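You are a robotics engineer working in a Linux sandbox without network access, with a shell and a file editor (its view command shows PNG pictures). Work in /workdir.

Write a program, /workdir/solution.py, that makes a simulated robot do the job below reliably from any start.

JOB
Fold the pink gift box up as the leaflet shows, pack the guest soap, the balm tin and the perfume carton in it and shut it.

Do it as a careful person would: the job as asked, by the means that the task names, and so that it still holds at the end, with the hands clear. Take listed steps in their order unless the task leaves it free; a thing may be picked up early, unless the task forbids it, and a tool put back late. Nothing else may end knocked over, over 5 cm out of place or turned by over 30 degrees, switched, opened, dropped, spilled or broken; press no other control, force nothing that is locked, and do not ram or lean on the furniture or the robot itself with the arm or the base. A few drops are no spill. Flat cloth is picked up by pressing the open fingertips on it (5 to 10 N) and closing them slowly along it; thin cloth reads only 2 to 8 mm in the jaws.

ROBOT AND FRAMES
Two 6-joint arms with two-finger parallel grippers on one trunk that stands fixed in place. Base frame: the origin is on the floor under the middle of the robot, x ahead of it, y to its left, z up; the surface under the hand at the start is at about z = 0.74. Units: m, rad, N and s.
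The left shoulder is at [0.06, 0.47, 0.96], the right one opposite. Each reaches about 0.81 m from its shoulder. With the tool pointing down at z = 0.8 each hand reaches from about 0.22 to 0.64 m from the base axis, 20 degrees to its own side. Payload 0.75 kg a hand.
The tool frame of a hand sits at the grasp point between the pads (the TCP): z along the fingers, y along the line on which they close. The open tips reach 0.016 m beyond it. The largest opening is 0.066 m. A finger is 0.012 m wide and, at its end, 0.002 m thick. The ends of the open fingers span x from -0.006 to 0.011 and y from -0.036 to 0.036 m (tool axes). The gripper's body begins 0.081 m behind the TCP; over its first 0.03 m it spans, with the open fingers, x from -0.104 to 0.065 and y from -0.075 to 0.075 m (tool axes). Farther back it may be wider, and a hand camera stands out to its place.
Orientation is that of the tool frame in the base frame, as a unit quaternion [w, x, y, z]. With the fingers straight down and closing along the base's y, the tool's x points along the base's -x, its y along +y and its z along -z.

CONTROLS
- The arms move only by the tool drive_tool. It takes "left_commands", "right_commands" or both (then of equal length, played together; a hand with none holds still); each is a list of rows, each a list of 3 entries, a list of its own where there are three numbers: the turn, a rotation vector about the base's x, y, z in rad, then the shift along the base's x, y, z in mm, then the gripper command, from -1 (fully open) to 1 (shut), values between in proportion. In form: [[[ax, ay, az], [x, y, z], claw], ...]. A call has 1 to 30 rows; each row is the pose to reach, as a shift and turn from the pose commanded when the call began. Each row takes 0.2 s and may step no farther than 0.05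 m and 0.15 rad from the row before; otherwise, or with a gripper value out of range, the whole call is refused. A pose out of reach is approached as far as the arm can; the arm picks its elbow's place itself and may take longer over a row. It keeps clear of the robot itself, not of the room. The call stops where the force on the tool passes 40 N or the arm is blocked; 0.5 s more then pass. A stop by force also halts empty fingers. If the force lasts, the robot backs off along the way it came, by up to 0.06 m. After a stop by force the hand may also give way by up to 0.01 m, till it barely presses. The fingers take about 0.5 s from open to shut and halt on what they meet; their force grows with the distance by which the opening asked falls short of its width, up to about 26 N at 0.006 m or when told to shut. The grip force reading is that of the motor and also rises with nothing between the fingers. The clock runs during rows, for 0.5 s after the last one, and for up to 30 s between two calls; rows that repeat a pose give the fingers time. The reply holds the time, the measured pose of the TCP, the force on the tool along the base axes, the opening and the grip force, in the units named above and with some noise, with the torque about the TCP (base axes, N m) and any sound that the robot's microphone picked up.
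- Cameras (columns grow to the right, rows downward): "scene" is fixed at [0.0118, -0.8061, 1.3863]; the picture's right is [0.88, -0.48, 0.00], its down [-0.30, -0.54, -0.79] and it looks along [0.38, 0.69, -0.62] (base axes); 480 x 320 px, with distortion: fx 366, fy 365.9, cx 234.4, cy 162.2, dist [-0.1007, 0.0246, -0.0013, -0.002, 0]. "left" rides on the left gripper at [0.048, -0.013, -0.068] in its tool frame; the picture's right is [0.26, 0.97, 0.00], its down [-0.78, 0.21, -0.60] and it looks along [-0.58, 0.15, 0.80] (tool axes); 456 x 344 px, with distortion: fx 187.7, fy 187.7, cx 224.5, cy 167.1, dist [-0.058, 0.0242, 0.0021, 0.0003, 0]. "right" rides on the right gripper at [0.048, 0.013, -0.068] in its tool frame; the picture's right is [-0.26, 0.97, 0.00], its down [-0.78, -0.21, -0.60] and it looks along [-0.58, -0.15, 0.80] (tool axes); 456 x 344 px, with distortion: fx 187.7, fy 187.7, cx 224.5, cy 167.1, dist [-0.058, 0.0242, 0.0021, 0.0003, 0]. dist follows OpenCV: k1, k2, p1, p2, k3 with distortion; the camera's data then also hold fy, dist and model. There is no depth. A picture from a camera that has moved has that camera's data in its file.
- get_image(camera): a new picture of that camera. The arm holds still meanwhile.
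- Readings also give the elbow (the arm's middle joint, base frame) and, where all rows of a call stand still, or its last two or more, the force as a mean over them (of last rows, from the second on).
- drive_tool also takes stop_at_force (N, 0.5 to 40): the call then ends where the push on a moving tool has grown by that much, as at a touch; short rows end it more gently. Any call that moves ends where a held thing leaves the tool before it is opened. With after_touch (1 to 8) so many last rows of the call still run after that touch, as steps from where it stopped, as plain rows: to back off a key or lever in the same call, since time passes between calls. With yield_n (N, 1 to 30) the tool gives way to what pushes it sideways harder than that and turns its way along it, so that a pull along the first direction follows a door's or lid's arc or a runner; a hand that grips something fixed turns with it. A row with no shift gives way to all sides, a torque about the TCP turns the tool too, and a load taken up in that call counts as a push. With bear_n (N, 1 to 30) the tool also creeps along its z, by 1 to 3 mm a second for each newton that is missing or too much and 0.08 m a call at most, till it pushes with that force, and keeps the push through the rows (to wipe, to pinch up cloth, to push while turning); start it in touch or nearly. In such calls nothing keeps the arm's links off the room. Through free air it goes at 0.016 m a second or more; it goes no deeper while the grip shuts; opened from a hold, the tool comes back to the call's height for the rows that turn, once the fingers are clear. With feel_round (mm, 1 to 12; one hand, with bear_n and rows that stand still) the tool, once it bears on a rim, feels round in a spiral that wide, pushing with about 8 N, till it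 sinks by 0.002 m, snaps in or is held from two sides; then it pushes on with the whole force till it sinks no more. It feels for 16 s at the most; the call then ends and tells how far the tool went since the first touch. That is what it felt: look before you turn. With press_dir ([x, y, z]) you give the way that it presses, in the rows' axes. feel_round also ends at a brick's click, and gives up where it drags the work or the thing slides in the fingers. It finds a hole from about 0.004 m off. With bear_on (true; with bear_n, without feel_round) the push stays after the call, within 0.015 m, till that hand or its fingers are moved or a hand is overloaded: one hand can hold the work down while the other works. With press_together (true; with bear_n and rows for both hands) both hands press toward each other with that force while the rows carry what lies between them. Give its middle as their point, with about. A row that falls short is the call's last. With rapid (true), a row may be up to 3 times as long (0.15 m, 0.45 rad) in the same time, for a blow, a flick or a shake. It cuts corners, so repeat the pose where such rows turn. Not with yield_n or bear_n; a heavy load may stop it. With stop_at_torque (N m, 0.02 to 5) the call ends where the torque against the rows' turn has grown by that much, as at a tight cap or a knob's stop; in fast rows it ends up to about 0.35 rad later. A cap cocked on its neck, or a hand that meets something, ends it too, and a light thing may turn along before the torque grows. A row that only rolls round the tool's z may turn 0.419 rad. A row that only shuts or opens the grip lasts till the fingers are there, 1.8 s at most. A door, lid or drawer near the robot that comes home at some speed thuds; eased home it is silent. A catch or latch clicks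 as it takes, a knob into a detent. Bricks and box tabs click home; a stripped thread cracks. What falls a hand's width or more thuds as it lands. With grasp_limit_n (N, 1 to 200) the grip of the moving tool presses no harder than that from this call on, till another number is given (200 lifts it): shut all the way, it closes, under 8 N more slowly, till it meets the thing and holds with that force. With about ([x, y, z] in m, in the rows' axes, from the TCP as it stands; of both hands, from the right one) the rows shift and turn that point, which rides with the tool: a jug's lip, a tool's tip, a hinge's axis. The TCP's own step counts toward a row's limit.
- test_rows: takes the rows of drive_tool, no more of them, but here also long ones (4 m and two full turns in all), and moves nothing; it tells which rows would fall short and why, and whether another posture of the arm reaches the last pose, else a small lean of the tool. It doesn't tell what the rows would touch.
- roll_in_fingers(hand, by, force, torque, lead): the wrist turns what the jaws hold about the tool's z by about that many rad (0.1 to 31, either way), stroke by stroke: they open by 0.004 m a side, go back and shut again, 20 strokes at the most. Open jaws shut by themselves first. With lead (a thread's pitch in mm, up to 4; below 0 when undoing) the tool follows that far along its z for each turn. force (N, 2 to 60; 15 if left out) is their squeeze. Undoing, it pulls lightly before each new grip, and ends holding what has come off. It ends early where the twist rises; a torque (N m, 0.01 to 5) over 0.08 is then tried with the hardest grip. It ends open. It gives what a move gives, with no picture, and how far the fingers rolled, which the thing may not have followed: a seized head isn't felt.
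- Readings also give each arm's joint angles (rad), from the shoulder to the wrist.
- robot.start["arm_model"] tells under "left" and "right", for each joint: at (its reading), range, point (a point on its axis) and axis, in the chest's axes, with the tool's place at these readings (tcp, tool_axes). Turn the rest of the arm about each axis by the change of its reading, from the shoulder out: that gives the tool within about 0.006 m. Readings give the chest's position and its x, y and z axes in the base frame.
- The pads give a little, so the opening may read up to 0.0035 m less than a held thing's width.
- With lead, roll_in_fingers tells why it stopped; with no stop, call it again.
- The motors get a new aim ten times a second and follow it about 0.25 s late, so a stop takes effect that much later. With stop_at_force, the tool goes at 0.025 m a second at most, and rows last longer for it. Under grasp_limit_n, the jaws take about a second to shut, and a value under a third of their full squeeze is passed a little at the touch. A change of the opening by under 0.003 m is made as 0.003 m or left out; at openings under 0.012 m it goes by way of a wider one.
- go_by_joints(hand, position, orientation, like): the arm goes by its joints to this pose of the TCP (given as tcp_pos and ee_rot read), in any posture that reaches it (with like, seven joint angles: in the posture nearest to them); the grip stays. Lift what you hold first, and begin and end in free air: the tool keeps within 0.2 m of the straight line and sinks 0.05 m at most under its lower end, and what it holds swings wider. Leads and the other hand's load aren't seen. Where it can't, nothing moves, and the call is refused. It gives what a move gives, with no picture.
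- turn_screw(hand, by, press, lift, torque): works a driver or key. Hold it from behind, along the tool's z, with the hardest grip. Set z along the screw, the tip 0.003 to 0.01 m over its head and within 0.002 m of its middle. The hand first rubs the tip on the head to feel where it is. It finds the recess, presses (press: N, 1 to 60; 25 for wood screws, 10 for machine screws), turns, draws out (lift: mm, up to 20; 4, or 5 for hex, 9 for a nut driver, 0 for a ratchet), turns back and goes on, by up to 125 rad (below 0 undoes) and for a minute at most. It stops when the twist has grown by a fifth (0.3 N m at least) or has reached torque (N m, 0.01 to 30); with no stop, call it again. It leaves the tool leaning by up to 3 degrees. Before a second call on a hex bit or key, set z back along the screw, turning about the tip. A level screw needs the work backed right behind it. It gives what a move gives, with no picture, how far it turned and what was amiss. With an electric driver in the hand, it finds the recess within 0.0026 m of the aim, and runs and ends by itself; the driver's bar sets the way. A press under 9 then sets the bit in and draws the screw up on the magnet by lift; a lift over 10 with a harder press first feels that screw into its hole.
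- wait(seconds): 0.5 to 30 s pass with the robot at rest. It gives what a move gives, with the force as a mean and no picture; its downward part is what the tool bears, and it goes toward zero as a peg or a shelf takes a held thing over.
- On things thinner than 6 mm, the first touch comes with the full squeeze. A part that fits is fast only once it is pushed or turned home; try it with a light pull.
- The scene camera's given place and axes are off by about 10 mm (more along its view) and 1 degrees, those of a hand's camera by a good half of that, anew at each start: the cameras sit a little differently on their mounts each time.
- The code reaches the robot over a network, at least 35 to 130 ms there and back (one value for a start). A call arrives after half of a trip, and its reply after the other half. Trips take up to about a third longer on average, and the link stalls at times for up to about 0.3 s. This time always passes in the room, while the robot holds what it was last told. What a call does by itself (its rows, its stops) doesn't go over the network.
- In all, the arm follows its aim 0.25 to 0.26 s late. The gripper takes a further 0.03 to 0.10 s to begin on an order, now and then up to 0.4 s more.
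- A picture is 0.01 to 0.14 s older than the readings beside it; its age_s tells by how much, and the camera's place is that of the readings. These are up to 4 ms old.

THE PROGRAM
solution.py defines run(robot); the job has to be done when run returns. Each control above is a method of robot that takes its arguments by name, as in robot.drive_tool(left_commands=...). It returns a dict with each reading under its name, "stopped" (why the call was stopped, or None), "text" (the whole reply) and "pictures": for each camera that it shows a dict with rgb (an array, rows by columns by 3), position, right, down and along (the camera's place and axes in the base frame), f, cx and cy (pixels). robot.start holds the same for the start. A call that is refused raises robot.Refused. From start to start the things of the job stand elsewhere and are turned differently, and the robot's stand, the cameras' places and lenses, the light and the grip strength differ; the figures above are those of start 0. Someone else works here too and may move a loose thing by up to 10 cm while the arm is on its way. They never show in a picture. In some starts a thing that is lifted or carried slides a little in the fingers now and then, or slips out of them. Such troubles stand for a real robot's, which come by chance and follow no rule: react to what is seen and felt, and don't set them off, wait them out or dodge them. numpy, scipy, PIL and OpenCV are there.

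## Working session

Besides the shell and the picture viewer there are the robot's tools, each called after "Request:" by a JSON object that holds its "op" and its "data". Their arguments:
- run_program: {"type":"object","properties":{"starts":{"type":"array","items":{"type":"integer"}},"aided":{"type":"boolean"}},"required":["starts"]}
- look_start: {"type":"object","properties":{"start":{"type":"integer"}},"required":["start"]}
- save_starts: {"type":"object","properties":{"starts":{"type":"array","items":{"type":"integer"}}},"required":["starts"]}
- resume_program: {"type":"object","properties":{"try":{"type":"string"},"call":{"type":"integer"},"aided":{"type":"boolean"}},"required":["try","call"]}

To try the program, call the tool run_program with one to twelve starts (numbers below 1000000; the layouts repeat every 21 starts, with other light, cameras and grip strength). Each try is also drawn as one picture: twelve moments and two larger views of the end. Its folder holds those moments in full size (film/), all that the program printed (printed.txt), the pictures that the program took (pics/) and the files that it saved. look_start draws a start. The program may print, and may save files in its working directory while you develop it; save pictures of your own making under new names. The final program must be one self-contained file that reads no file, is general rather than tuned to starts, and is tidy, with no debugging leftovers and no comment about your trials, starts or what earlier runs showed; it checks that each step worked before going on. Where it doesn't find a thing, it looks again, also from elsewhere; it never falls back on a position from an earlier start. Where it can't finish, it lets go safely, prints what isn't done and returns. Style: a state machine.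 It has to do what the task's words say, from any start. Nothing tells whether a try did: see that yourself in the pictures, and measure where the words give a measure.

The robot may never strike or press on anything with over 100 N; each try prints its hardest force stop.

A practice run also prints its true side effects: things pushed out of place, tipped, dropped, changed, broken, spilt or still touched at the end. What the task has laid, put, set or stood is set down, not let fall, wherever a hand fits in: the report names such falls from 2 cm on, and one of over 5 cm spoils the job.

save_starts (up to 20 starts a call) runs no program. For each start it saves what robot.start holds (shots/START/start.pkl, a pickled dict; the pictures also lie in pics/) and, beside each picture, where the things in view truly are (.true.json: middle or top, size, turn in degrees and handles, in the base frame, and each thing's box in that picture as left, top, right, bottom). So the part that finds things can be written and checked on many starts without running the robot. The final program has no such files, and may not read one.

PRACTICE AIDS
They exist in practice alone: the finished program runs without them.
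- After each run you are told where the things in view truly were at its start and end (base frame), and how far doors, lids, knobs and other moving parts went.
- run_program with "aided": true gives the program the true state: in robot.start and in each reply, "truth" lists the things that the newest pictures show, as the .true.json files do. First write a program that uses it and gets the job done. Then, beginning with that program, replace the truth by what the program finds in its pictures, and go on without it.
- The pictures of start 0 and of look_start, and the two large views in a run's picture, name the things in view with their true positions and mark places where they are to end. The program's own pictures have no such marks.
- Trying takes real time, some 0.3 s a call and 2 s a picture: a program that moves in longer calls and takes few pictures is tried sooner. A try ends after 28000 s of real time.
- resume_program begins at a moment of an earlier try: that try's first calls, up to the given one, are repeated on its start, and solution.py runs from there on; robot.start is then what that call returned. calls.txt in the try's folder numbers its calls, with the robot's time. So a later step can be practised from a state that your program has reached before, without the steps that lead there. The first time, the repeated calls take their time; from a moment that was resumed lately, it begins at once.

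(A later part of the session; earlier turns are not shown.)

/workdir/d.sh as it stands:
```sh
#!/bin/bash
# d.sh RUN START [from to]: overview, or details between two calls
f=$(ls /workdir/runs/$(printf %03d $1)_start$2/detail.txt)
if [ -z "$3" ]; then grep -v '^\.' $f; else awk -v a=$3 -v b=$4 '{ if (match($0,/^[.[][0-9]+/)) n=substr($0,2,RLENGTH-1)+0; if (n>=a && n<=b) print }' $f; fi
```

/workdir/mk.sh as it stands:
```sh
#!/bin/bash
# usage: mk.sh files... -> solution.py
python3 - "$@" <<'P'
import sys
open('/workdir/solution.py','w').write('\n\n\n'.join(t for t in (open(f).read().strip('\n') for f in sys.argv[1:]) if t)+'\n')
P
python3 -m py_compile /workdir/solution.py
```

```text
truly, at the start (base frame, m): pink gift box middle [0.455, -0.096, 0.741], turned -146.0 degrees; guest soap middle [0.324, 0.155, 0.749], turned 69.0 degrees; pink gift box inside top [0.456, -0.097, 0.743], turned -146.0 degrees; balm tin middle [0.494, 0.18, 0.749], turned -11.0 degrees; perfume carton middle [0.256, -0.245, 0.75], turned 131.0 degrees; pink gift box right back ear middle [0.41, -0.219, 0.741], turned to 0.0 degrees (shut 90.0, open 0.0); pink gift box right side middle [0.366, -0.156, 0.741], turned to 0.0 degrees (shut 90.0, open 0.0); pink gift box right lid wing middle [0.46, -0.276, 0.741], turned to 0.0 degrees (shut 90.0, open 0.0); pink gift box right front ear middle [0.322, -0.091, 0.741], turned to -0.0 degrees (shut 90.0, open 0.0); pink gift box back wall middle [0.498, -0.16, 0.741], turned to -0.0 degrees (shut 90.0, open 0.0); pink gift box lid middle [0.539, -0.219, 0.741], turned to -0.0 degrees (shut 90.0, open 0.0); pink gift box inner wall middle [0.385, 0.007, 0.741], turned to 0.0 degrees (shut 90.0, open 0.0); pink gift box front wall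 middle [0.411, -0.032, 0.741], turned to -0.0 degrees (shut 90.0, open 0.0); pink gift box wall top middle [0.398, -0.012, 0.741], turned to -0.0 degrees (shut 90.0, open 0.0); pink gift box lid flap middle [0.577, -0.275, 0.741], turned to 0.0 degrees (shut 90.0, open 0.0); pink gift box left front ear middle [0.499, 0.029, 0.741], turned to -0.0 degrees (shut 90.0, open 0.0)
truly, at the end (base frame, m): pink gift box inside top [0.392, -0.035, 0.743], turned -1.0 degrees; pink gift box wall top middle [0.391, -0.091, 0.782], turned to 93.9 degrees (shut 90.0, open 0.0); pink gift box front wall middle [0.39, -0.094, 0.762], turned to 89.3 degrees (shut 90.0, open 0.0); pink gift box inner wall middle [0.391, -0.087, 0.762], turned to 85.1 degrees (shut 90.0, open 0.0); pink gift box left side middle [0.305, -0.035, 0.762], turned to 89.8 degrees (shut 90.0, open 0.0); pink gift box left lid wing middle [0.31, -0.03, 0.765], turned to 91.1 degrees (shut 90.0, open 0.0); pink gift box lid middle [0.392, -0.03, 0.78], turned to 95.8 degrees (shut 90.0, open 0.0)
truly, parts that move: pink gift box right back ear turns from 90 (shut) to 0 (open) degrees: 0 at the start, -5.4 to 172 on the way, 89.3 at the end; pink gift box right side turns from 90 (shut) to 0 (open) degrees: 0 at the start, 0 to 138.1 on the way, 89.8 at the end; pink gift box right lid wing turns from 90 (shut) to 0 (open) degrees: 0 at the start, 0 to 172 on the way, 90.3 at the end; pink gift box right front ear turns from 90 (shut) to 0 (open) degrees: -0 at the start, -5.4 to 143.7 on the way, 89.5 at the end; pink gift box back wall turns from 90 (shut) to 0 (open) degrees: -0 at the start, -0.7 to 90.7 on the way, 87.1 at the end; pink gift box lid turns from 90 (shut) to 0 (open) degrees: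 -0 at the start, -1.9 to 96.2 on the way, 95.8 at the end; pink gift box inner wall turns from 90 (shut) to 0 (open) degrees: 0 at the start, -0.1 to 106.8 on the way, 85.1 at the end; pink gift box front wall turns from 90 (shut) to 0 (open) degrees: -0 at the start, -0.2 to 90.6 on the way, 89.3 at the end
The box is folded, packed and shut.

start 207: the program ran to its end; ended at 1056 s after 519 calls; force stops 0; side effects: none; picture: runs/076_start207/film.png
truly, at the start (base frame, m): pink gift box middle [0.41, -0.023, 0.741], turned -156.0 degrees; guest soap middle [0.56, 0.323, 0.749], turned -13.0 degrees; pink gift box inside top [0.411, -0.025, 0.743], turned -156.0 degrees; balm tin middle [0.47, 0.217, 0.749], turned -72.0 degrees; perfume carton middle [0.404, -0.303, 0.75], turned -45.0 degrees; pink gift box right side middle [0.312, -0.067, 0.741], turned to 0.0 degrees (shut 90.0, open 0.0); pink gift box right back ear middle [0.344, -0.136, 0.741], turned to 0.0 degrees (shut 90.0, open 0.0); pink gift box back wall middle [0.442, -0.094, 0.741], turned to -0.0 degrees (shut 90.0, open 0.0); pink gift box right lid wing middle [0.384, -0.201, 0.741], turned to 0.0 degrees (shut 90.0, open 0.0); pink gift box right front ear middle [0.281, 0.005, 0.741], turned to -0.0 degrees (shut 90.0, open 0.0); pink gift box lid middle [0.471, -0.159, 0.741], turned to -0.0 degrees (shut 90.0, open 0.0); pink gift box front wall middle [0.379, 0.048, 0.741], turned to -0.0 degrees (shut 90.0, open 0.0); pink gift box wall top middle [0.369, 0.069, 0.741], turned to -0.0 degrees (shut 90.0, open 0.0); pink gift box inner wall middle [0.359, 0.091, 0.741], turned to 0.0 degrees (shut 90.0, open 0.0); pink gift box lid flap middle [0.499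, -0.221, 0.741], turned to 0.0 degrees (shut 90.0, open 0.0); pink gift box left side middle [0.508, 0.021, 0.741], turned to 0.0 degrees (shut 90.0, open 0.0)
truly, at the end (base frame, m): pink gift box inside top [0.368, -0.016, 0.743], turned -2.0 degrees; pink gift box wall top middle [0.366, -0.071, 0.782], turned to 95.0 degrees (shut 90.0, open 0.0); pink gift box front wall middle [0.366, -0.074, 0.762], turned to 89.3 degrees (shut 90.0, open 0.0); pink gift box inner wall middle [0.366, -0.067, 0.762], turned to 84.0 degrees (shut 90.0, open 0.0); pink gift box back wall middle [0.371, 0.04, 0.762], turned to 87.2 degrees (shut 90.0, open 0.0); pink gift box lid middle [0.369, -0.011, 0.779], turned to 96.4 degrees (shut 90.0, open 0.0); pink gift box left side middle [0.282, -0.014, 0.762], turned to 89.8 degrees (shut 90.0, open 0.0); pink gift box left lid wing middle [0.287, -0.008, 0.764], turned to 91.0 degrees (shut 90.0, open 0.0)
truly, parts that move: pink gift box right side turns from 90 (shut) to 0 (open) degrees: 0 at the start, 0 to 138.3 on the way, 90 at the end; pink gift box right back ear turns from 90 (shut) to 0 (open) degrees: 0 at the start, -5.8 to 172 on the way, 89.3 at the end; pink gift box back wall turns from 90 (shut) to 0 (open) degrees: -0 at the start, -0.8 to 90.9 on the way, 87.2 at the end; pink gift box right lid wing turns from 90 (shut) to 0 (open) degrees: 0 at the start, 0 to 172 on the way, 91.5 at the end; pink gift box right front ear turns from 90 (shut) to 0 (open) degrees: -0 at the start, -5.8 to 141.4 on the way, 89.5 at the end; pink gift box lid turns from 90 (shut) to 0 (open) degrees: -0 at the start, -2 to 96.4 on the way, 96.4 at the end; pink gift box front wall turns from 90 (shut) to 0 (open) degrees: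 -0 at the start, -0.1 to 90.5 on the way, 89.3 at the end; pink gift box wall top turns from 90 (shut) to 0 (open) degrees: -0 at the start, -0 to 136.1 on the way, 95 at the end
Trouble at 'clear': the balm tin isn't in the fingers
The box is folded, packed and shut.

start 208: the program ran to its end; ended at 999 s after 490 calls; force stops 0; side effects: none; picture: runs/076_start208/film.png
truly, at the start (base frame, m): pink gift box middle [0.416, -0.07, 0.741], turned -120.0 degrees; guest soap middle [0.542, 0.266, 0.749], turned 101.0 degrees; pink gift box inside top [0.417, -0.071, 0.743], turned -120.0 degrees; balm tin middle [0.303, 0.151, 0.749], turned -5.0 degrees; perfume carton middle [0.598, -0.268, 0.75], turned 135.0 degrees; pink gift box right front ear middle [0.294, -0.124, 0.741], turned to -0.0 degrees (shut 90.0, open 0.0); pink gift box right side middle [0.363, -0.163, 0.741], turned to 0.0 degrees (shut 90.0, open 0.0); pink gift box front wall middle [0.348, -0.032, 0.741], turned to -0.0 degrees (shut 90.0, open 0.0); pink gift box wall top middle [0.328, -0.02, 0.741], turned to -0.0 degrees (shut 90.0, open 0.0); pink gift box inner wall middle [0.307, -0.009, 0.741], turned to 0.0 degrees (shut 90.0, open 0.0); pink gift box right back ear middle [0.429, -0.201, 0.741], turned to 0.0 degrees (shut 90.0, open 0.0); pink gift box back wall middle [0.483, -0.108, 0.741], turned to -0.0 degrees (shut 90.0, open 0.0); pink gift box left front ear middle [0.4, 0.062, 0.741], turned to -0.0 degrees (shut 90.0, open 0.0); pink gift box left side middle [0.469, 0.023, 0.741], turned to 0.0 degrees (shut 90.0, open 0.0); pink gift box right lid wing middle [0.5, -0.229, 0.741], turned to 0.0 degrees (shut 90.0, open 0.0); pink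 gift box lid middle [0.545, -0.144, 0.741], turned to -0.0 degrees (shut 90.0, open 0.0)
truly, at the end (base frame, m): pink gift box inside top [0.386, -0.03, 0.743], turned 0.0 degrees; pink gift box wall top middle [0.387, -0.085, 0.782], turned to 95.0 degrees (shut 90.0, open 0.0); pink gift box front wall middle [0.387, -0.088, 0.762], turned to 89.3 degrees (shut 90.0, open 0.0); pink gift box inner wall middle [0.387, -0.081, 0.762], turned to 84.0 degrees (shut 90.0, open 0.0); pink gift box left side middle [0.3, -0.032, 0.762], turned to 90.1 degrees (shut 90.0, open 0.0); pink gift box left lid wing middle [0.305, -0.027, 0.765], turned to 90.8 degrees (shut 90.0, open 0.0); pink gift box lid middle [0.386, -0.025, 0.78], turned to 94.9 degrees (shut 90.0, open 0.0)
truly, parts that move: pink gift box right front ear turns from 90 (shut) to 0 (open) degrees: -0 at the start, -6.4 to 146 on the way, 89.5 at the end; pink gift box right side turns from 90 (shut) to 0 (open) degrees: 0 at the start, 0 to 138.8 on the way, 90.1 at the end; pink gift box front wall turns from 90 (shut) to 0 (open) degrees: -0 at the start, -0.2 to 90.5 on the way, 89.3 at the end; pink gift box wall top turns from 90 (shut) to 0 (open) degrees: -0 at the start, -0 to 136.8 on the way, 95 at the end; pink gift box inner wall turns from 90 (shut) to 0 (open) degrees: 0 at the start, -0.1 to 106.6 on the way, 84 at the end; pink gift box right back ear turns from 90 (shut) to 0 (open) degrees: 0 at the start, -6.4 to 172 on the way, 94.8 at the end; pink gift box back wall turns from 90 (shut) to 0 (open) degrees: -0 at the start, -0.9 to 91.1 on the way, 87.9 at the end; pink gift box left front ear turns from 90 (shut) to 0 (open) degrees: -0 at the start, -6.2 to 146.1 on the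 way, 89.5 at the end
The box is folded, packed and shut.

start 209: the program ran to its end; ended at 1024 s after 485 calls; force stops 0; side effects: none; picture: runs/076_start209/film.png
truly, at the start (base frame, m): pink gift box middle [0.437, 0.001, 0.741], turned 76.0 degrees; guest soap middle [0.348, 0.232, 0.749], turned -121.0 degrees; pink gift box inside top [0.435, 0.001, 0.743], turned 76.0 degrees; balm tin middle [0.57, 0.226, 0.749], turned -61.0 degrees; perfume carton middle [0.319, -0.139, 0.75], turned 73.0 degrees; pink gift box right back ear middle [0.389, 0.123, 0.741], turned to 0.0 degrees (shut 90.0, open 0.0); pink gift box right lid wing middle [0.314, 0.132, 0.741], turned to 0.0 degrees (shut 90.0, open 0.0); pink gift box right side middle [0.463, 0.104, 0.741], turned to 0.0 degrees (shut 90.0, open 0.0); pink gift box left back ear middle [0.336, -0.084, 0.741], turned to 0.0 degrees (shut 90.0, open 0.0); pink gift box back wall middle [0.362, 0.02, 0.741], turned to -0.0 degrees (shut 90.0, open 0.0); pink gift box lid middle [0.292, 0.038, 0.741], turned to -0.0 degrees (shut 90.0, open 0.0); pink gift box left side middle [0.41, -0.103, 0.741], turned to 0.0 degrees (shut 90.0, open 0.0); pink gift box left lid wing middle [0.266, -0.056, 0.741], turned to 0.0 degrees (shut 90.0, open 0.0); pink gift box right front ear middle [0.54, 0.085, 0.741], turned to -0.0 degrees (shut 90.0, open 0.0); pink gift box lid flap middle [0.227, 0.054, 0.741], turned to -0.0 degrees (shut 90.0, open 0.0); pink gift box left front ear middle [0.487, -0.123, 0.741], turned to -0.0 degrees (shut 90.0, open 0.0)
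truly, at the end (base frame, m): pink gift box inside top [0.385, -0.033, 0.743], turned -1.0 degrees; pink gift box wall top middle [0.384, -0.089, 0.782], turned to 95.0 degrees (shut 90.0, open 0.0); pink gift box front wall middle [0.384, -0.092, 0.762], turned to 89.3 degrees (shut 90.0, open 0.0); pink gift box inner wall middle [0.384, -0.085, 0.762], turned to 84.0 degrees (shut 90.0, open 0.0); pink gift box left side middle [0.298, -0.033, 0.762], turned to 89.8 degrees (shut 90.0, open 0.0); pink gift box left lid wing middle [0.303, -0.028, 0.764], turned to 91.4 degrees (shut 90.0, open 0.0); pink gift box lid middle [0.385, -0.028, 0.779], turned to 96.3 degrees (shut 90.0, open 0.0)
truly, parts that move: pink gift box right back ear turns from 90 (shut) to 0 (open) degrees: 0 at the start, -5.7 to 172 on the way, 89.5 at the end; pink gift box right lid wing turns from 90 (shut) to 0 (open) degrees: 0 at the start, 0 to 172 on the way, 89 at the end; pink gift box right side turns from 90 (shut) to 0 (open) degrees: 0 at the start, 0 to 138.2 on the way, 89.8 at the end; pink gift box left back ear turns from 90 (shut) to 0 (open) degrees: 0 at the start, -5.6 to 172 on the way, 89.3 at the end; pink gift box back wall turns from 90 (shut) to 0 (open) degrees: -0 at the start, -0.8 to 90.9 on the way, 87.2 at the end; pink gift box lid turns from 90 (shut) to 0 (open) degrees: -0 at the start, -2 to 96.4 on the way, 96.3 at the end; pink gift box left side turns from 90 (shut) to 0 (open) degrees: 0 at the start, 0 to 138.3 on the way, 89.8 at the end; pink gift box left lid wing turns from 90 (shut) to 0 (open) degrees: 0 at the start, 0 to 172 on the way, 91.4 at the end
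The box is folded, packed and shut.

start 210: the program ran to its end; ended at 980 s after 473 calls; force stops 0; side effects: none; picture: runs/076_start210/film.png
truly, at the start (base frame, m): pink gift box middle [0.307, -0.2, 0.741], turned -121.0 degrees; guest soap middle [0.366, 0.072, 0.749], turned 176.0 degrees; pink gift box inside top [0.308, -0.201, 0.743], turned -121.0 degrees; balm tin middle [0.474, -0.029, 0.749], turned 88.0 degrees; perfume carton middle [0.24, -0.457, 0.75], turned -96.0 degrees; pink gift box left front ear middle [0.294, -0.068, 0.741], turned to -0.0 degrees (shut 90.0, open 0.0); pink gift box left side middle [0.362, -0.108, 0.741], turned to 0.0 degrees (shut 90.0, open 0.0); pink gift box inner wall middle [0.2, -0.136, 0.741], turned to 0.0 degrees (shut 90.0, open 0.0); pink gift box wall top middle [0.22, -0.148, 0.741], turned to -0.0 degrees (shut 90.0, open 0.0); pink gift box front wall middle [0.24, -0.16, 0.741], turned to -0.0 degrees (shut 90.0, open 0.0); pink gift box left back ear middle [0.427, -0.148, 0.741], turned to 0.0 degrees (shut 90.0, open 0.0); pink gift box back wall middle [0.373, -0.24, 0.741], turned to -0.0 degrees (shut 90.0, open 0.0); pink gift box right front ear middle [0.184, -0.251, 0.741], turned to -0.0 degrees (shut 90.0, open 0.0); pink gift box right lid wing middle [0.387, -0.361, 0.741], turned to 0.0 degrees (shut 90.0, open 0.0); pink gift box left lid wing middle [0.486, -0.195, 0.741], turned to 0.0 degrees (shut 90.0, open 0.0); pink gift box right side middle [0.251, -0.292, 0.741], turned to 0.0 degrees (shut 90.0, open 0.0)
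truly, at the end (base frame, m): pink gift box inside top [0.376, -0.016, 0.743], turned 1.0 degrees; pink gift box wall top middle [0.377, -0.071, 0.782], turned to 95.0 degrees (shut 90.0, open 0.0); pink gift box front wall middle [0.377, -0.075, 0.762], turned to 89.3 degrees (shut 90.0, open 0.0); pink gift box inner wall middle [0.377, -0.067, 0.762], turned to 84.0 degrees (shut 90.0, open 0.0); pink gift box lid flap middle [0.377, -0.063, 0.76], turned to 83.0 degrees (shut 90.0, open 0.0); pink gift box back wall middle [0.375, 0.04, 0.762], turned to 87.2 degrees (shut 90.0, open 0.0); pink gift box left side middle [0.289, -0.019, 0.762], turned to 89.8 degrees (shut 90.0, open 0.0); pink gift box left lid wing middle [0.294, -0.013, 0.764], turned to 91.2 degrees (shut 90.0, open 0.0); gift box leaflet middle [0.664, -0.313, 0.873], turned -98.0 degrees; pink gift box lid middle [0.376, -0.011, 0.779], turned to 96.4 degrees (shut 90.0, open 0.0)
truly, parts that move: pink gift box left front ear turns from 90 (shut) to 0 (open) degrees: -0 at the start, -4.9 to 148.1 on the way, 89.5 at the end; pink gift box left side turns from 90 (shut) to 0 (open) degrees: 0 at the start, 0 to 137.6 on the way, 89.8 at the end; pink gift box inner wall turns from 90 (shut) to 0 (open) degrees: 0 at the start, -1.6 to 108.5 on the way, 84 at the end; pink gift box wall top turns from 90 (shut) to 0 (open) degrees: -0 at the start, -0 to 137.7 on the way, 95 at the end; pink gift box front wall turns from 90 (shut) to 0 (open) degrees: -0 at the start, -0.1 to 90.6 on the way, 89.3 at the end; pink gift box left back ear turns from 90 (shut) to 0 (open) degrees: 0 at the start, -4.9 to 172 on the way, 89.4 at the end; pink gift box back wall turns from 90 (shut) to 0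 (open) degrees: -0 at the start, -0.7 to 90.7 on the way, 87.2 at the end; pink gift box right front ear turns from 90 (shut) to 0 (open) degrees: -0 at the start, -4.8 to 151 on the way, 89.5 at the end
The box is folded, packed and shut.

start 211: the program ran to its end; ended at 1045 s after 488 calls; force stops 0; side effects: none; picture: runs/076_start211/film.png
truly, at the start (base frame, m): pink gift box middle [0.377, -0.181, 0.741], turned -81.0 degrees; guest soap middle [0.271, -0.019, 0.749], turned -133.0 degrees; pink gift box inside top [0.378, -0.181, 0.743], turned -81.0 degrees; balm tin middle [0.381, 0.03, 0.749], turned 21.0 degrees; perfume carton middle [0.543, -0.395, 0.75], turned 135.0 degrees; pink gift box left side middle [0.36, -0.076, 0.741], turned to 0.0 degrees (shut 90.0, open 0.0); pink gift box left back ear middle [0.435, -0.064, 0.741], turned to 0.0 degrees (shut 90.0, open 0.0); pink gift box right front ear middle [0.316, -0.3, 0.741], turned to -0.0 degrees (shut 90.0, open 0.0); pink gift box left front ear middle [0.282, -0.088, 0.741], turned to -0.0 degrees (shut 90.0, open 0.0); pink gift box right side middle [0.394, -0.287, 0.741], turned to 0.0 degrees (shut 90.0, open 0.0); pink gift box left lid wing middle [0.511, -0.062, 0.741], turned to 0.0 degrees (shut 90.0, open 0.0); pink gift box wall top middle [0.277, -0.198, 0.741], turned to -0.0 degrees (shut 90.0, open 0.0); pink gift box front wall middle [0.3, -0.194, 0.741], turned to -0.0 degrees (shut 90.0, open 0.0); pink gift box inner wall middle [0.254, -0.201, 0.741], turned to 0.0 degrees (shut 90.0, open 0.0); pink gift box right back ear middle [0.469, -0.275, 0.741], turned to 0.0 degrees (shut 90.0, open 0.0); pink gift box back wall middle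 [0.453, -0.169, 0.741], turned to -0.0 degrees (shut 90.0, open 0.0)
truly, at the end (base frame, m): pink gift box middle [0.383, -0.021, 0.742], turned -1.0 degrees; pink gift box inside top [0.383, -0.02, 0.743], turned -1.0 degrees; pink gift box wall top middle [0.382, -0.075, 0.782], turned to 95.1 degrees (shut 90.0, open 0.0); pink gift box front wall middle [0.382, -0.078, 0.762], turned to 89.3 degrees (shut 90.0, open 0.0); pink gift box inner wall middle [0.382, -0.071, 0.762], turned to 83.8 degrees (shut 90.0, open 0.0); pink gift box lid flap middle [0.382, -0.066, 0.76], turned to 83.0 degrees (shut 90.0, open 0.0); pink gift box left side middle [0.297, -0.02, 0.762], turned to 90.0 degrees (shut 90.0, open 0.0); pink gift box back wall middle [0.384, 0.036, 0.762], turned to 87.3 degrees (shut 90.0, open 0.0); pink gift box left lid wing middle [0.302, -0.014, 0.764], turned to 91.5 degrees (shut 90.0, open 0.0); pink gift box lid middle [0.383, -0.014, 0.779], turned to 96.4 degrees (shut 90.0, open 0.0)
truly, parts that move: pink gift box left side turns from 90 (shut) to 0 (open) degrees: 0 at the start, 0 to 139.3 on the way, 90 at the end; pink gift box left back ear turns from 90 (shut) to 0 (open) degrees: 0 at the start, -7.5 to 172 on the way, 90.2 at the end; pink gift box right front ear turns from 90 (shut) to 0 (open) degrees: -0 at the start, -7.4 to 152.6 on the way, 89.5 at the end; pink gift box left front ear turns from 90 (shut) to 0 (open) degrees: -0 at the start, -7.5 to 148.9 on the way, 89.5 at the end; pink gift box right side turns from 90 (shut) to 0 (open) degrees: 0 at the start, 0 to 139.3 on the way, 90.7 at the end; pink gift box left lid wing turns from 90 (shut) to 0 (open) degrees: 0 at the start, 0 to 172 on the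 way, 91.5 at the end; pink gift box wall top turns from 90 (shut) to 0 (open) degrees: -0 at the start, -0 to 138.3 on the way, 95.1 at the end; pink gift box front wall turns from 90 (shut) to 0 (open) degrees: -0 at the start, -0.1 to 90.4 on the way, 89.3 at the end
The box is folded, packed and shut.
```

```bash
cd /workdir; ls runs/076_start202 runs/076_start202/pics | head -120 | tr '\n' ' '; cut -c1-150 runs/076_start202/calls.txt | sed -n 20,75p; cat replay.py
```

```text
runs/076_start202: calls.txt film film.png pics printed.txt solution.py  runs/076_start202/pics: 000_left.json 000_left.png 000_right.json 000_right.png 000_scene.json 000_scene.png 003_right.json 003_right.png 004_left.json 004_left.png 005_scene.json 005_scene.png 007_right.json 007_right.png 008_left.json 008_left.png 012_right.json 012_right.png 015_right.json 015_right.png 017_right.json 017_right.png 020_right.json 020_right.png 022_right.json 022_right.png 026_left.json 026_left.png 029_left.json 029_left.png 031_left.json 031_left.png 034_left.json 034_left.png 036_left.json 036_left.png 041_left.json 041_left.png 052_right.json 052_right.png 053_left.json 053_left.png 056_left.json 056_left.png 058_left.json 058_left.png 070_right.json 070_right.png 071_left.json 071_left.png 074_left.json 074_left.png 076_left.json 076_left.png 088_right.json 088_right.png 089_left.json 089_left.png 092_left.json 092_left.png 094_left.json 094_left.png 105_right.json 105_right.png 106_left.json 106_left.png 109_left.json 109_left.png 117_right.json 117_right.png 118_left.json 118_left.png 120_left.json 120_left.png 128_left.json 128_left.png 132_right.json 132_right.png 133_left.json 133_left.png 140_right.json 140_right.png 141_left.json 141_left.png 147_right.json 147_right.png 148_left.json 148_left.png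 154_right.json 154_right.png 155_left.json 155_left.png 161_right.json 161_right.png 162_left.json 162_left.png 168_right.json 168_right.png 169_left.json 169_left.png 174_right.json 174_right.png 175_left.json 175_left.png 181_right.json 181_right.png 182_left.json 182_left.png 20 25.5 s drive_tool
21 27.9 s drive_tool
22 27.9 s get_image
23 31.9 s drive_tool
24 32.0 s get_image
25 34.4 s drive_tool
26 34.6 s get_image
27 37.2 s drive_tool
28 37.3 s get_image
29 40.1 s drive_tool
30 40.1 s get_image
31 43.4 s drive_tool
32 50.8 s drive_tool
33 50.9 s get_image
34 53.2 s drive_tool
35 58.0 s drive_tool
36 60.6 s drive_tool
37 61.8 s drive_tool
38 62.6 s go_by_joints
39 67.0 s drive_tool
40 67.8 s go_by_joints
41 71.3 s drive_tool
42 71.4 s get_image
43 71.5 s get_image
44 75.5 s drive_tool
45 75.5 s get_image
46 77.0 s drive_tool
47 77.0 s get_image
48 79.3 s drive_tool
49 84.5 s drive_tool
50 87.1 s drive_tool
51 90.3 s drive_tool
52 91.1 s go_by_joints
53 95.7 s drive_tool
54 96.5 s go_by_joints
55 99.9 s drive_tool
56 100.0 s get_image
57 100.1 s get_image
58 104.1 s drive_tool
59 104.2 s get_image
60 105.2 s drive_tool
61 105.3 s get_image
62 107.1 s drive_tool
63 112.3 s drive_tool
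64 114.8 s drive_tool
65 118.4 s drive_tool
66 119.2 s go_by_joints
67 123.8 s drive_tool
68 124.7 s go_by_joints
69 128.1 s drive_tool
70 128.1 s get_image
71 128.2 s get_image
72 132.4 s drive_tool
73 132.5 s get_image
74 134.1 s drive_tool
75 134.2 s get_image
import sys,pickle,glob,numpy as np,traceback
import solution as S
L=pickle.load(open(f'runs/{int(sys.argv[1]):03d}_start{sys.argv[2]}/log.pkl','rb'))
def flat(x):
    if isinstance(x,dict): return [v for k in sorted(x) for v in flat(x[k])]
    if isinstance(x,(list,tuple)): return [v for y in x for v in flat(y)]
    return [hash(x)%1000 if isinstance(x,str) else float(x)]
class R:
    Refused=type('Refused',(Exception,),{})
    start=L[0]['r']; i=0
    def __getattr__(s,tool):
        def f(**k):
            R.i+=1; l=L[R.i]; a,b=flat(k),flat(l['k'])
            where=[x.name for x in traceback.extract_stack()[3:-3] if x.name not in('step','go','work','move','run')]
            if l['tool']!=tool: print(R.i,'TOOL',tool,l['tool'],where); sys.stdout.flush(); import os; os._exit(0)
            if len(a)!=len(b): print(R.i,'len',len(a),len(b),where)
            elif np.abs(np.subtract(a,b)).max()>0.02: print(R.i,round(np.abs(np.subtract(a,b)).max(),2),where)
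            return l['r']
        return f
S.Job.let_go_=S.Job.let_go
def lg(s):
    if sys.exc_info()[0]: traceback.print_exc(limit=-3)
    s.let_go_()
S.Job.let_go=lg
S.run(R()); print(R.i,len(L))
```

View /workdir/runs/076_start202/film.png

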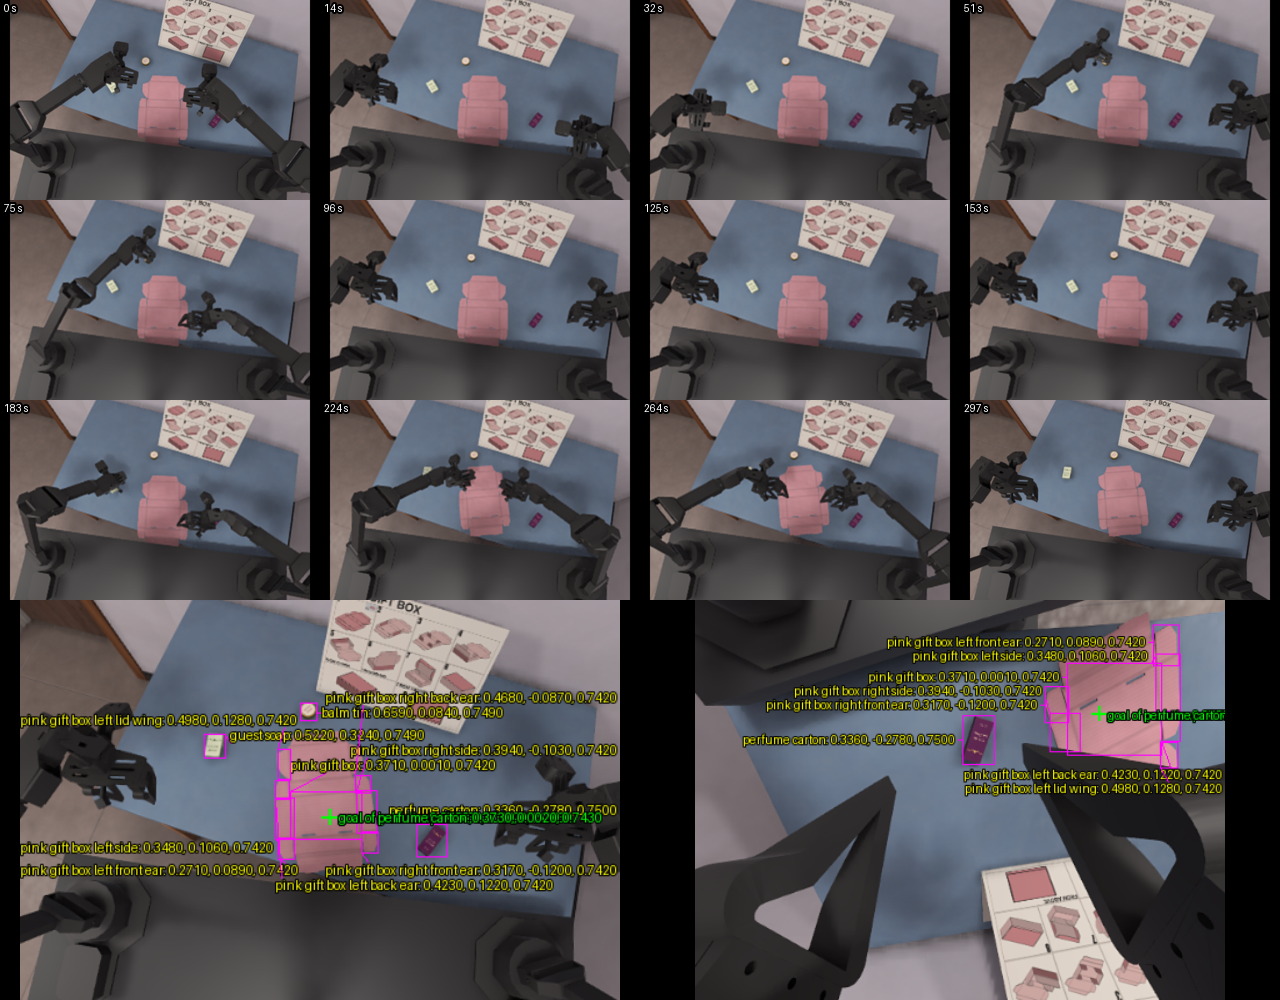

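```bash
cd /workdir && echo "STOP='sides'; SIGHT=True" > dev/x1.py && ./mk.sh src/*.py dev/wrap.py dev/x1.py; ./d.sh 75 129 0 50 | grep -v -E 'tour|rest:|let_go' | cut -c1-200
```

```text
[1] 0.0 survey
.6 survey:1670 r[263.3 -252.7 310. ] e[-1.7 -1.4 4. ] w65.9 l[262.8 134. 304.7] e[-0.1 0.7 0.3] w65.9 | @=(411,-49,107)
  CAL [12] 1.05 [2.2 0.7 0.3] [-0.8 -0.4  0.1  2.7 -0.5  2.3] [-0.2 -0.3  0.3  0.4 -0.6  1.1]
  GIFT guest soap [398.4 135.3 -67. ] [2.4 1.3 1. ]
  GIFT perfume carton [ 379.9 -268.7   22. ] [ 1.9 -1.7  0. ]
  GIFT balm tin [524.6 210.7   8. ] [  3.6   1.7 -84. ]
[32] 43.9 clear
.32 pick:1598 l[212.4 -185. 77.6] e[0.7 0.1 -0.1] w65.9 |
  GIFT balm tin [522.8 208.9  14. ] [  1.8  -0.1 -78. ]
.34 pick:1608 l[209.3 -184. 8.4] e[-1.2 -1.1 0.7] w62.0 |
.35 pick:1611 l[210.1 -181.7 6.7] e[-0.4 1.2 -1. ] w0.0 |
Trouble at 'clear': the balm tin isn't in the fingers
[36] 57.4 recover
.41 look:1513 r[-68.1 117.3 172.9] e[0. 0.1 -0.4] w65.9 l[114. 63.6 172.4] e[1.2 1.3 -0.3] w65.9 |
  LOOK err[3.2 0.7 0.2] mis 0.000  |
[44] 70.2 clear
.44 pick:1598 l[210.7 -183.9 77.2] e[-0.4 -1.8 -0.5] w65.9 |
  GIFT balm tin [585.1 233.5   3.5] [ 2.1 -0.5 89.5]
.46 pick:1598 l[218. -249.9 76.6] e[1.6 -0.9 -1.1] w65.9 |
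  GIFT balm tin [586.8 233.7  24.5] [  3.8  -0.3 -69.5]
.48 pick:1608 l[216.1 -250.9 7.3] e[-0. -0.2 -0.5] w62.0 |
.49 pick:1611 l[216.1 -250.3 6.1] e[0. 0.4 -1.6] w43.3 |
.50 put:1627 l[253.6 -296.6 20.8] e[1.9 0.3 -0.9] w43.3 |
```

Request:
{"op": "run_program", "data": {"starts": [202,200,207], "aided": true}}

```text
start 202: the program ran to its end; ended at 187 s after 101 calls; force stops 0; side effects: none; picture: runs/077_start202/film.png
truly, at the start (base frame, m): pink gift box middle [0.314, -0.008, 0.741], turned -85.0 degrees; guest soap middle [0.447, 0.28, 0.749], turned -50.0 degrees; pink gift box inside top [0.316, -0.008, 0.743], turned -85.0 degrees; balm tin middle [0.615, 0.125, 0.749], turned 126.0 degrees; perfume carton middle [0.336, -0.278, 0.75], turned -123.0 degrees; pink gift box right side middle [0.323, -0.114, 0.741], turned to 0.0 degrees (shut 90.0, open 0.0); pink gift box left back ear middle [0.381, 0.105, 0.741], turned to 0.0 degrees (shut 90.0, open 0.0); pink gift box right back ear middle [0.399, -0.108, 0.741], turned to 0.0 degrees (shut 90.0, open 0.0); pink gift box right front ear middle [0.245, -0.121, 0.741], turned to -0.0 degrees (shut 90.0, open 0.0); pink gift box left lid wing middle [0.457, 0.102, 0.741], turned to 0.0 degrees (shut 90.0, open 0.0); pink gift box left side middle [0.305, 0.099, 0.741], turned to 0.0 degrees (shut 90.0, open 0.0); pink gift box right lid wing middle [0.473, -0.091, 0.741], turned to 0.0 degrees (shut 90.0, open 0.0); pink gift box back wall middle [0.391, -0.001, 0.741], turned to -0.0 degrees (shut 90.0, open 0.0); pink gift box front wall middle [0.237, -0.014, 0.741], turned to -0.0 degrees (shut 90.0, open 0.0); pink gift box left front ear middle [0.226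, 0.092, 0.741], turned to -0.0 degrees (shut 90.0, open 0.0); pink gift box wall top middle [0.213, -0.016, 0.741], turned to -0.0 degrees (shut 90.0, open 0.0)
truly, at the end (base frame, m): pink gift box middle [0.372, -0.001, 0.742], turned -77.0 degrees; guest soap middle [0.518, 0.323, 0.749], turned -88.0 degrees; pink gift box inside top [0.373, -0.001, 0.743], turned -77.0 degrees; balm tin middle [0.657, 0.289, 0.749], turned 160.0 degrees; perfume carton middle [0.336, -0.278, 0.75], turned -123.0 degrees; pink gift box right front ear middle [0.318, -0.123, 0.742], turned to 0.0 degrees (shut 90.0, open 0.0); pink gift box right side middle [0.395, -0.105, 0.742], turned to -0.0 degrees (shut 90.0, open 0.0); pink gift box left side middle [0.348, 0.104, 0.742], turned to 0.0 degrees (shut 90.0, open 0.0); pink gift box left front ear middle [0.271, 0.086, 0.742], turned to 0.0 degrees (shut 90.0, open 0.0); pink gift box left back ear middle [0.423, 0.12, 0.742], turned to 0.0 degrees (shut 90.0, open 0.0); pink gift box right back ear middle [0.47, -0.088, 0.742], turned to 0.0 degrees (shut 90.0, open 0.0); pink gift box inner wall middle [0.25, -0.029, 0.742], turned to 0.0 degrees (shut 90.0, open 0.0); pink gift box left lid wing middle [0.498, 0.127, 0.742], turned to 0.0 degrees (shut 90.0, open 0.0); pink gift box wall top middle [0.273, -0.023, 0.742], turned to 0.0 degrees (shut 90.0, open 0.0)
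truly, parts that move: pink gift box right side turns from 90 (shut) to 0 (open) degrees: 0 at the start, 0 to 0 on the way, -0 at the end; pink gift box left back ear turns from 90 (shut) to 0 (open) degrees: 0 at the start, 0 to 0 on the way, 0 at the end; pink gift box right back ear turns from 90 (shut) to 0 (open) degrees: 0 at the start, 0 to 0 on the way, 0 at the end; pink gift box right front ear turns from 90 (shut) to 0 (open) degrees: -0 at the start, -0 to -0 on the way, 0 at the end; pink gift box left lid wing turns from 90 (shut) to 0 (open) degrees: 0 at the start, 0 to 0 on the way, 0 at the end; pink gift box left side turns from 90 (shut) to 0 (open) degrees: 0 at the start, 0 to 0 on the way, 0 at the end; pink gift box right lid wing turns from 90 (shut) to 0 (open) degrees: 0 at the start, 0 to 0 on the way, 0 at the end; pink gift box back wall turns from 90 (shut) to 0 (open) degrees: -0 at the start, -0 to -0 on the way, -0 at the end
Gave up: 7 tries failed at sliding the flat box into place. Not done: folding the box, packing the guest soap, packing the perfume carton, packing the balm tin, shutting the lid.
calls 102 pics 35 cpu 7 clock 186.8

start 200: the program ran to its end; ended at 191 s after 109 calls; force stops 0; side effects: none; picture: runs/077_start200/film.png
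truly, at the start (base frame, m): pink gift box middle [0.414, -0.12, 0.741], turned -56.0 degrees; guest soap middle [0.321, 0.024, 0.749], turned 132.0 degrees; pink gift box inside top [0.415, -0.119, 0.743], turned -56.0 degrees; balm tin middle [0.455, 0.135, 0.749], turned 161.0 degrees; perfume carton middle [0.522, -0.318, 0.75], turned 24.0 degrees; pink gift box inner wall middle [0.31, -0.19, 0.741], turned to -0.0 degrees (shut 90.0, open 0.0); pink gift box wall top middle [0.33, -0.177, 0.741], turned to -0.0 degrees (shut 90.0, open 0.0); pink gift box right front ear middle [0.408, -0.253, 0.741], turned to -0.0 degrees (shut 90.0, open 0.0); pink gift box front wall middle [0.35, -0.164, 0.741], turned to -0.0 degrees (shut 90.0, open 0.0); pink gift box left side middle [0.354, -0.031, 0.741], turned to 0.0 degrees (shut 90.0, open 0.0); pink gift box left front ear middle [0.288, -0.076, 0.741], turned to -0.0 degrees (shut 90.0, open 0.0); pink gift box right side middle [0.474, -0.209, 0.741], turned to 0.0 degrees (shut 90.0, open 0.0); pink gift box left back ear middle [0.417, 0.011, 0.741], turned to 0.0 degrees (shut 90.0, open 0.0); pink gift box left lid wing middle [0.485, 0.045, 0.741], turned to 0.0 degrees (shut 90.0, open 0.0); pink gift box right back ear middle [0.537, -0.166, 0.741], turned to 0.0 degrees (shut 90.0, open 0.0); pink gift box back wall middle [0.478, -0.077, 0.741], turned to -0.0 degrees (shut 90.0, open 0.0)
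truly, at the end (base frame, m): pink gift box middle [0.399, 0.005, 0.742], turned -93.0 degrees; guest soap middle [0.528, 0.405, 0.749], turned -89.0 degrees; pink gift box inside top [0.401, 0.005, 0.743], turned -93.0 degrees; balm tin middle [0.491, 0.304, 0.749], turned -156.0 degrees; perfume carton middle [0.522, -0.318, 0.75], turned 24.0 degrees; pink gift box left front ear middle [0.325, 0.115, 0.742], turned to 0.0 degrees (shut 90.0, open 0.0); pink gift box right front ear middle [0.316, -0.099, 0.742], turned to 0.0 degrees (shut 90.0, open 0.0); pink gift box right side middle [0.395, -0.102, 0.742], turned to 0.1 degrees (shut 90.0, open 0.0); pink gift box left side middle [0.404, 0.112, 0.742], turned to 0.0 degrees (shut 90.0, open 0.0); pink gift box right back ear middle [0.471, -0.105, 0.742], turned to 0.1 degrees (shut 90.0, open 0.0)
truly, parts that move: pink gift box inner wall turns from 90 (shut) to 0 (open) degrees: -0 at the start, -0 to -0 on the way, 0 at the end; pink gift box wall top turns from 90 (shut) to 0 (open) degrees: -0 at the start, -0 to -0 on the way, 0 at the end; pink gift box right front ear turns from 90 (shut) to 0 (open) degrees: -0 at the start, -0 to -0 on the way, 0 at the end; pink gift box front wall turns from 90 (shut) to 0 (open) degrees: -0 at the start, -0 to 0.1 on the way, 0.1 at the end; pink gift box left side turns from 90 (shut) to 0 (open) degrees: 0 at the start, 0 to 0.1 on the way, 0 at the end; pink gift box left front ear turns from 90 (shut) to 0 (open) degrees: -0 at the start, -0 to -0 on the way, 0 at the end; pink gift box right side turns from 90 (shut) to 0 (open) degrees: 0 at the start, 0 to 0.1 on the way, 0.1 at the end; pink gift box left back ear turns from 90 (shut) to 0 (open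) degrees: 0 at the start, 0 to 0 on the way, 0 at the end
The box is folded, packed and shut.
calls 110 pics 42 cpu 7 clock 191.1

start 207: the program ran to its end; ended at 212 s after 123 calls; force stops 0; side effects: none; picture: runs/077_start207/film.png
truly, at the start (base frame, m): pink gift box middle [0.41, -0.023, 0.741], turned -156.0 degrees; guest soap middle [0.56, 0.323, 0.749], turned -13.0 degrees; pink gift box inside top [0.411, -0.025, 0.743], turned -156.0 degrees; balm tin middle [0.47, 0.217, 0.749], turned -72.0 degrees; perfume carton middle [0.404, -0.303, 0.75], turned -45.0 degrees; pink gift box right side middle [0.312, -0.067, 0.741], turned to 0.0 degrees (shut 90.0, open 0.0); pink gift box right back ear middle [0.344, -0.136, 0.741], turned to 0.0 degrees (shut 90.0, open 0.0); pink gift box back wall middle [0.442, -0.094, 0.741], turned to -0.0 degrees (shut 90.0, open 0.0); pink gift box right lid wing middle [0.384, -0.201, 0.741], turned to 0.0 degrees (shut 90.0, open 0.0); pink gift box right front ear middle [0.281, 0.005, 0.741], turned to -0.0 degrees (shut 90.0, open 0.0); pink gift box lid middle [0.471, -0.159, 0.741], turned to -0.0 degrees (shut 90.0, open 0.0); pink gift box front wall middle [0.379, 0.048, 0.741], turned to -0.0 degrees (shut 90.0, open 0.0); pink gift box wall top middle [0.369, 0.069, 0.741], turned to -0.0 degrees (shut 90.0, open 0.0); pink gift box inner wall middle [0.359, 0.091, 0.741], turned to 0.0 degrees (shut 90.0, open 0.0); pink gift box lid flap middle [0.499, -0.221, 0.741], turned to 0.0 degrees (shut 90.0, open 0.0); pink gift box left side middle [0.508, 0.021, 0.741], turned to 0.0 degrees (shut 90.0, open 0.0)
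truly, at the end (base frame, m): pink gift box middle [0.397, 0.012, 0.742], turned -95.0 degrees; guest soap middle [0.56, 0.323, 0.749], turned -13.0 degrees; pink gift box inside top [0.398, 0.011, 0.743], turned -95.0 degrees; balm tin middle [0.562, 0.443, 0.749], turned -45.0 degrees; perfume carton middle [0.407, -0.321, 0.75], turned -136.0 degrees; pink gift box left front ear middle [0.328, 0.126, 0.742], turned to 0.1 degrees (shut 90.0, open 0.0); pink gift box right front ear middle [0.308, -0.087, 0.742], turned to 0.0 degrees (shut 90.0, open 0.0); pink gift box left side middle [0.407, 0.118, 0.742], turned to 0.1 degrees (shut 90.0, open 0.0); pink gift box right side middle [0.387, -0.095, 0.742], turned to 0.0 degrees (shut 90.0, open 0.0); pink gift box right back ear middle [0.463, -0.102, 0.742], turned to 0.0 degrees (shut 90.0, open 0.0); pink gift box left back ear middle [0.483, 0.111, 0.742], turned to 0.1 degrees (shut 90.0, open 0.0)
truly, parts that move: pink gift box right side turns from 90 (shut) to 0 (open) degrees: 0 at the start, 0 to 0 on the way, 0 at the end; pink gift box right back ear turns from 90 (shut) to 0 (open) degrees: 0 at the start, 0 to 0 on the way, 0 at the end; pink gift box back wall turns from 90 (shut) to 0 (open) degrees: -0 at the start, -0 to -0 on the way, -0 at the end; pink gift box right lid wing turns from 90 (shut) to 0 (open) degrees: 0 at the start, 0 to 0.1 on the way, 0.1 at the end; pink gift box right front ear turns from 90 (shut) to 0 (open) degrees: -0 at the start, -0 to -0 on the way, 0 at the end; pink gift box lid turns from 90 (shut) to 0 (open) degrees: -0 at the start, -0 to -0 on the way, 0 at the end; pink gift box front wall turns from 90 (shut) to 0 (open) degrees: -0 at the start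, -0 to -0 on the way, 0 at the end; pink gift box wall top turns from 90 (shut) to 0 (open) degrees: -0 at the start, -0 to -0 on the way, -0 at the end
The box is folded, packed and shut.
calls 124 pics 47 cpu 8 clock 212.2
```

```bash
cd /workdir && ./d.sh 77 202 0 110 | grep -v -E 'tour|rest:|let_go|look:' | cut -c1-200; for s in 200 207; do echo; ./d.sh 77 $s 30 70 | grep -E 'GIFT balm|pick|Trouble' | cut -c1-150; done
```

```text
[1] 0.0 survey
.6 survey:1670 r[262.7 -249.4 310.4] e[-1.6 -0.4 3.8] w66.0 l[263.2 134.1 303. ] e[-0.1 1. -1.9] w66.0 | @=(314,-8,-85)
  CAL [12] 1.71 [-12.7   2.    0.5] [ 1.   0.1  0.6 -2.4  1.6  1.8] [-2.2  0.3  1.3  4.5 -0.2  0.2]
  GIFT guest soap [439.7 279.3 -49.8] [-7.3 -0.7  0.2]
  GIFT perfume carton [ 326.6 -273.7   58. ] [-9.4  4.3  1. ]
  GIFT balm tin [608.3 127.9  29. ] [-6.7  2.9 83. ]
[32] 43.3 clear
.32 pick:1598 l[-101.9 321.7 75.9] e[-0.2 0.5 -2.7] w66.0 |
  GIFT balm tin [596.  121.7   5.8] [-19.   -3.3  59.8]
.34 pick:1608 l[-95.5 306.8 7.4] e[1.2 -1.6 -1.3] w62.0 |
.35 pick:1611 l[-93.4 307.2 8.3] e[3.3 -1.2 -0.3] w42.5 |
.36 put:1627 l[-257. 366.6 16.9] e[-5. -1.5 -5.8] w42.5 |
.37 set_down:1641 l[-256.1 369.2 7.3] e[-4.2 1.1 -1.4] w42.5 |
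.38 set_down:1643 l[-256.2 369.3 7.3] e[-4.3 1.2 -1.3] w58.6 |
.39 set_down:1644 l[-253. 366.5 72.7] e[-1. -1.5 -5.9] w65.4 |
  GIFT balm tin [638.  278.8  23.8] [-19.  -10.2  43.8]
[42] 66.9 clear
.42 pick:1598 l[-271.9 167.9 78.5] e[0.6 0.4 0.7] w65.4 |
  GIFT guest soap [435.9 275.  129.5] [-11.1  -5.   -0.5]
.44 pick:1608 l[-268.5 162.6 7.4] e[0.1 -0.8 -0.4] w59.5 |
.45 pick:1611 l[-269.2 160.9 5.3] e[-0.6 -2.5 -2.5] w41.8 |
.46 put:1627 l[-306.3 232.4 21.5] e[-1.1 0.4 -0.3] w41.8 |
.47 set_down:1641 l[-305.9 233.5 9.1] e[-0.7 1.4 1.4] w41.8 |
.48 set_down:1643 l[-306.5 233.4 8.3] e[-1.3 1.3 0.5] w57.7 |
.49 set_down:1644 l[-304.8 232. 80.2] e[0.3 -0.1 2.4] w65.7 |
  GIFT guest soap [504.4 316.9  90.5] [-13.6  -6.1  -1.5]
[52] 85.5 clear
[52] 85.5 drag
  LOOK err[-12.5   6.2   0.6] mis 0.001  |
.55 drag:1727 r[77.5 82.7 43.7] e[-1.3 1.5 -0.3] w0.0 |
.56 drag:1727 l[-80.3 83.3 43.6] e[-1.9 -0.3 -0.4] w0.0 |
.58 drag:1731 r[99.2 164.5 50.5] e[0.3 -0.8 -3.5] w0.0 l[-57.4 192.7 50.3] e[-1.6 -1. -3.7] w0.0 | @=(366,-20,-79)
[59] 101.4 drag
  LOOK err[-12.4   3.9   1. ] mis 0.000  |
.62 drag:1727 r[80.5 37.1 42.4] e[1.5 0.3 -1.6] w0.0 |
.63 drag:1727 l[-78.9 45.9 43.3] e[-1. -2.1 -0.7] w0.0 |
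.64 drag:1731 r[80.4 63.8 52.9] e[1.1 1.2 -1.1] w0.0 l[-69.9 117.7 51.7] e[-1.4 1.3 -2.3] w0.0 | @=(375,-8,-79)
[65] 114.1 drag
  LOOK err[-12.8   4.5   1.2] mis 0.001  |
.68 drag:1727 r[79.8 38.7 44.6] e[0.9 2.1 0.6] w0.0 |
.69 drag:1727 l[-79. 47.9 44.3] e[-1.1 -0.2 0.3] w0.0 |
.70 drag:1731 r[91.1 52.2 53. ] e[1.1 0.8 -1. ] w0.0 l[-59.1 104.5 51. ] e[-1.4 -1. -3. ] w0.0 | @=(378,-4,-78)
[71] 126.4 drag
  LOOK err[-12.7   3.5   0.6] mis 0.001  |
.74 drag:1727 r[78.9 37.2 44.3] e[-0.1 0.8 0.3] w0.0 |
.75 drag:1727 l[-77.4 48.3 45.6] e[0.5 0. 1.6] w0.0 |
.76 drag:1731 r[92.4 46. 53.1] e[-0.1 -0.7 -0.9] w0.0 l[-55.5 102.1 51.8] e[-1. -0.5 -2.2] w0.0 | @=(372,1,-79)
[77] 138.6 drag
  LOOK err[-12.6   3.4   0.9] mis 0.000  |
.80 drag:1727 r[77.9 37.1 42.8] e[-1. 0.3 -1.2] w0.0 |
.81 drag:1727 l[-78. 46.5 43.8] e[-0.1 -1.4 -0.2] w0.0 |
.82 drag:1731 r[98.7 53.8 52.8] e[0.6 0.9 -1.2] w0.0 l[-50.5 105.4 51. ] e[-0.7 -1. -3. ] w0.0 | @=(380,-9,-78)
[83] 151.2 drag
  LOOK err[-12.4   3.6   1. ] mis 0.000  |
.86 drag:1727 r[79.7 37.2 42.7] e[0.8 1.1 -1.3] w0.0 |
.87 drag:1727 l[-77.3 50.4 45.8] e[0.5 1.7 1.8] w0.0 |
.88 drag:1731 r[88. 44.8 53.1] e[0.5 0.2 -0.9] w0.0 l[-59.3 102. 51.7] e[-0.4 -0.2 -2.3] w0.0 | @=(376,-5,-77)
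[89] 163.3 drag
  LOOK err[-12.7   3.    0.3] mis 0.001  |
.92 drag:1727 r[79.9 36.4 43.2] e[1. 0.5 -0.8] w0.0 |
.93 drag:1727 l[-78.6 46.3 46.2] e[-0.7 -2.5 2.2] w0.0 |
.94 drag:1731 r[93.3 49.1 52.7] e[1.4 1.7 -1.3] w0.0 l[-55.2 105.4 52. ] e[-1.2 -0.6 -2. ] w0.0 | @=(372,-1,-77)
[95] 175.6 drag
  LOOK err[-12.2   4.    0.6] mis 0.000  |
Gave up: 7 tries failed at sliding the flat box into place. Not done: folding the box, packing the guest soap, packing the perfume carton, packing the balm tin, shutting the lid.
calls 102 pics 35 cpu 7 clock 186.8

.30 pick:1598 l[-183.6 181. 76.4] e[0.4 0.3 -1.4] w66.0 |
  GIFT balm tin [461.1 130.9   9.5] [ 6.1 -4.1 28.5]
.32 pick:1608 l[-183.7 180.5 6.9] e[-0.3 -0. -0.9] w61.9 |
.33 pick:1611 l[-183.3 179.7 5.8] e[0.1 -0.9 -1.9] w42.1 |
  GIFT balm tin [498.4 300.2   5. ] [  7.4  -3.8 -19. ]
.40 pick:1598 l[-170.8 1.2 76. ] e[-0.3 0.4 -1.7] w66.0 |
.42 pick:1608 l[-171.2 0.7 5.5] e[-0.3 -0. -2.3] w60.1 |
.43 pick:1611 l[-171.4 0.3 4.3] e[-0.6 -0.5 -3.4] w41.6 |

  GIFT balm tin [466.9 218.2   0.5] [-3.1  1.2 72.5]
.32 pick:1598 l[-157.1 -192.1 80. ] e[-0.8 -1.4 2.3] w66.0 |
  GIFT balm tin [469.7 215.6  18.5] [ -0.3  -1.4 -89.5]
.34 pick:1608 l[-156.2 -189.5 6.8] e[1.5 -2.3 -0.9] w62.2 |
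.35 pick:1611 l[-157.3 -188.2 6.6] e[0.4 -1. -1.2] w42.2 |
  GIFT balm tin [562.1 441.5  25.2] [ 0.1 -1.5 70.2]
.42 pick:1598 r[118.3 251.5 78.5] e[-0.4 -1.3 1.5] w66.0 |
.44 pick:1608 r[122.8 254.3 7.6] e[0. 0.7 0.6] w52.0 |
.45 pick:1611 r[122.9 254.6 6.7] e[0.1 0.9 -0.3] w33.6 |
```

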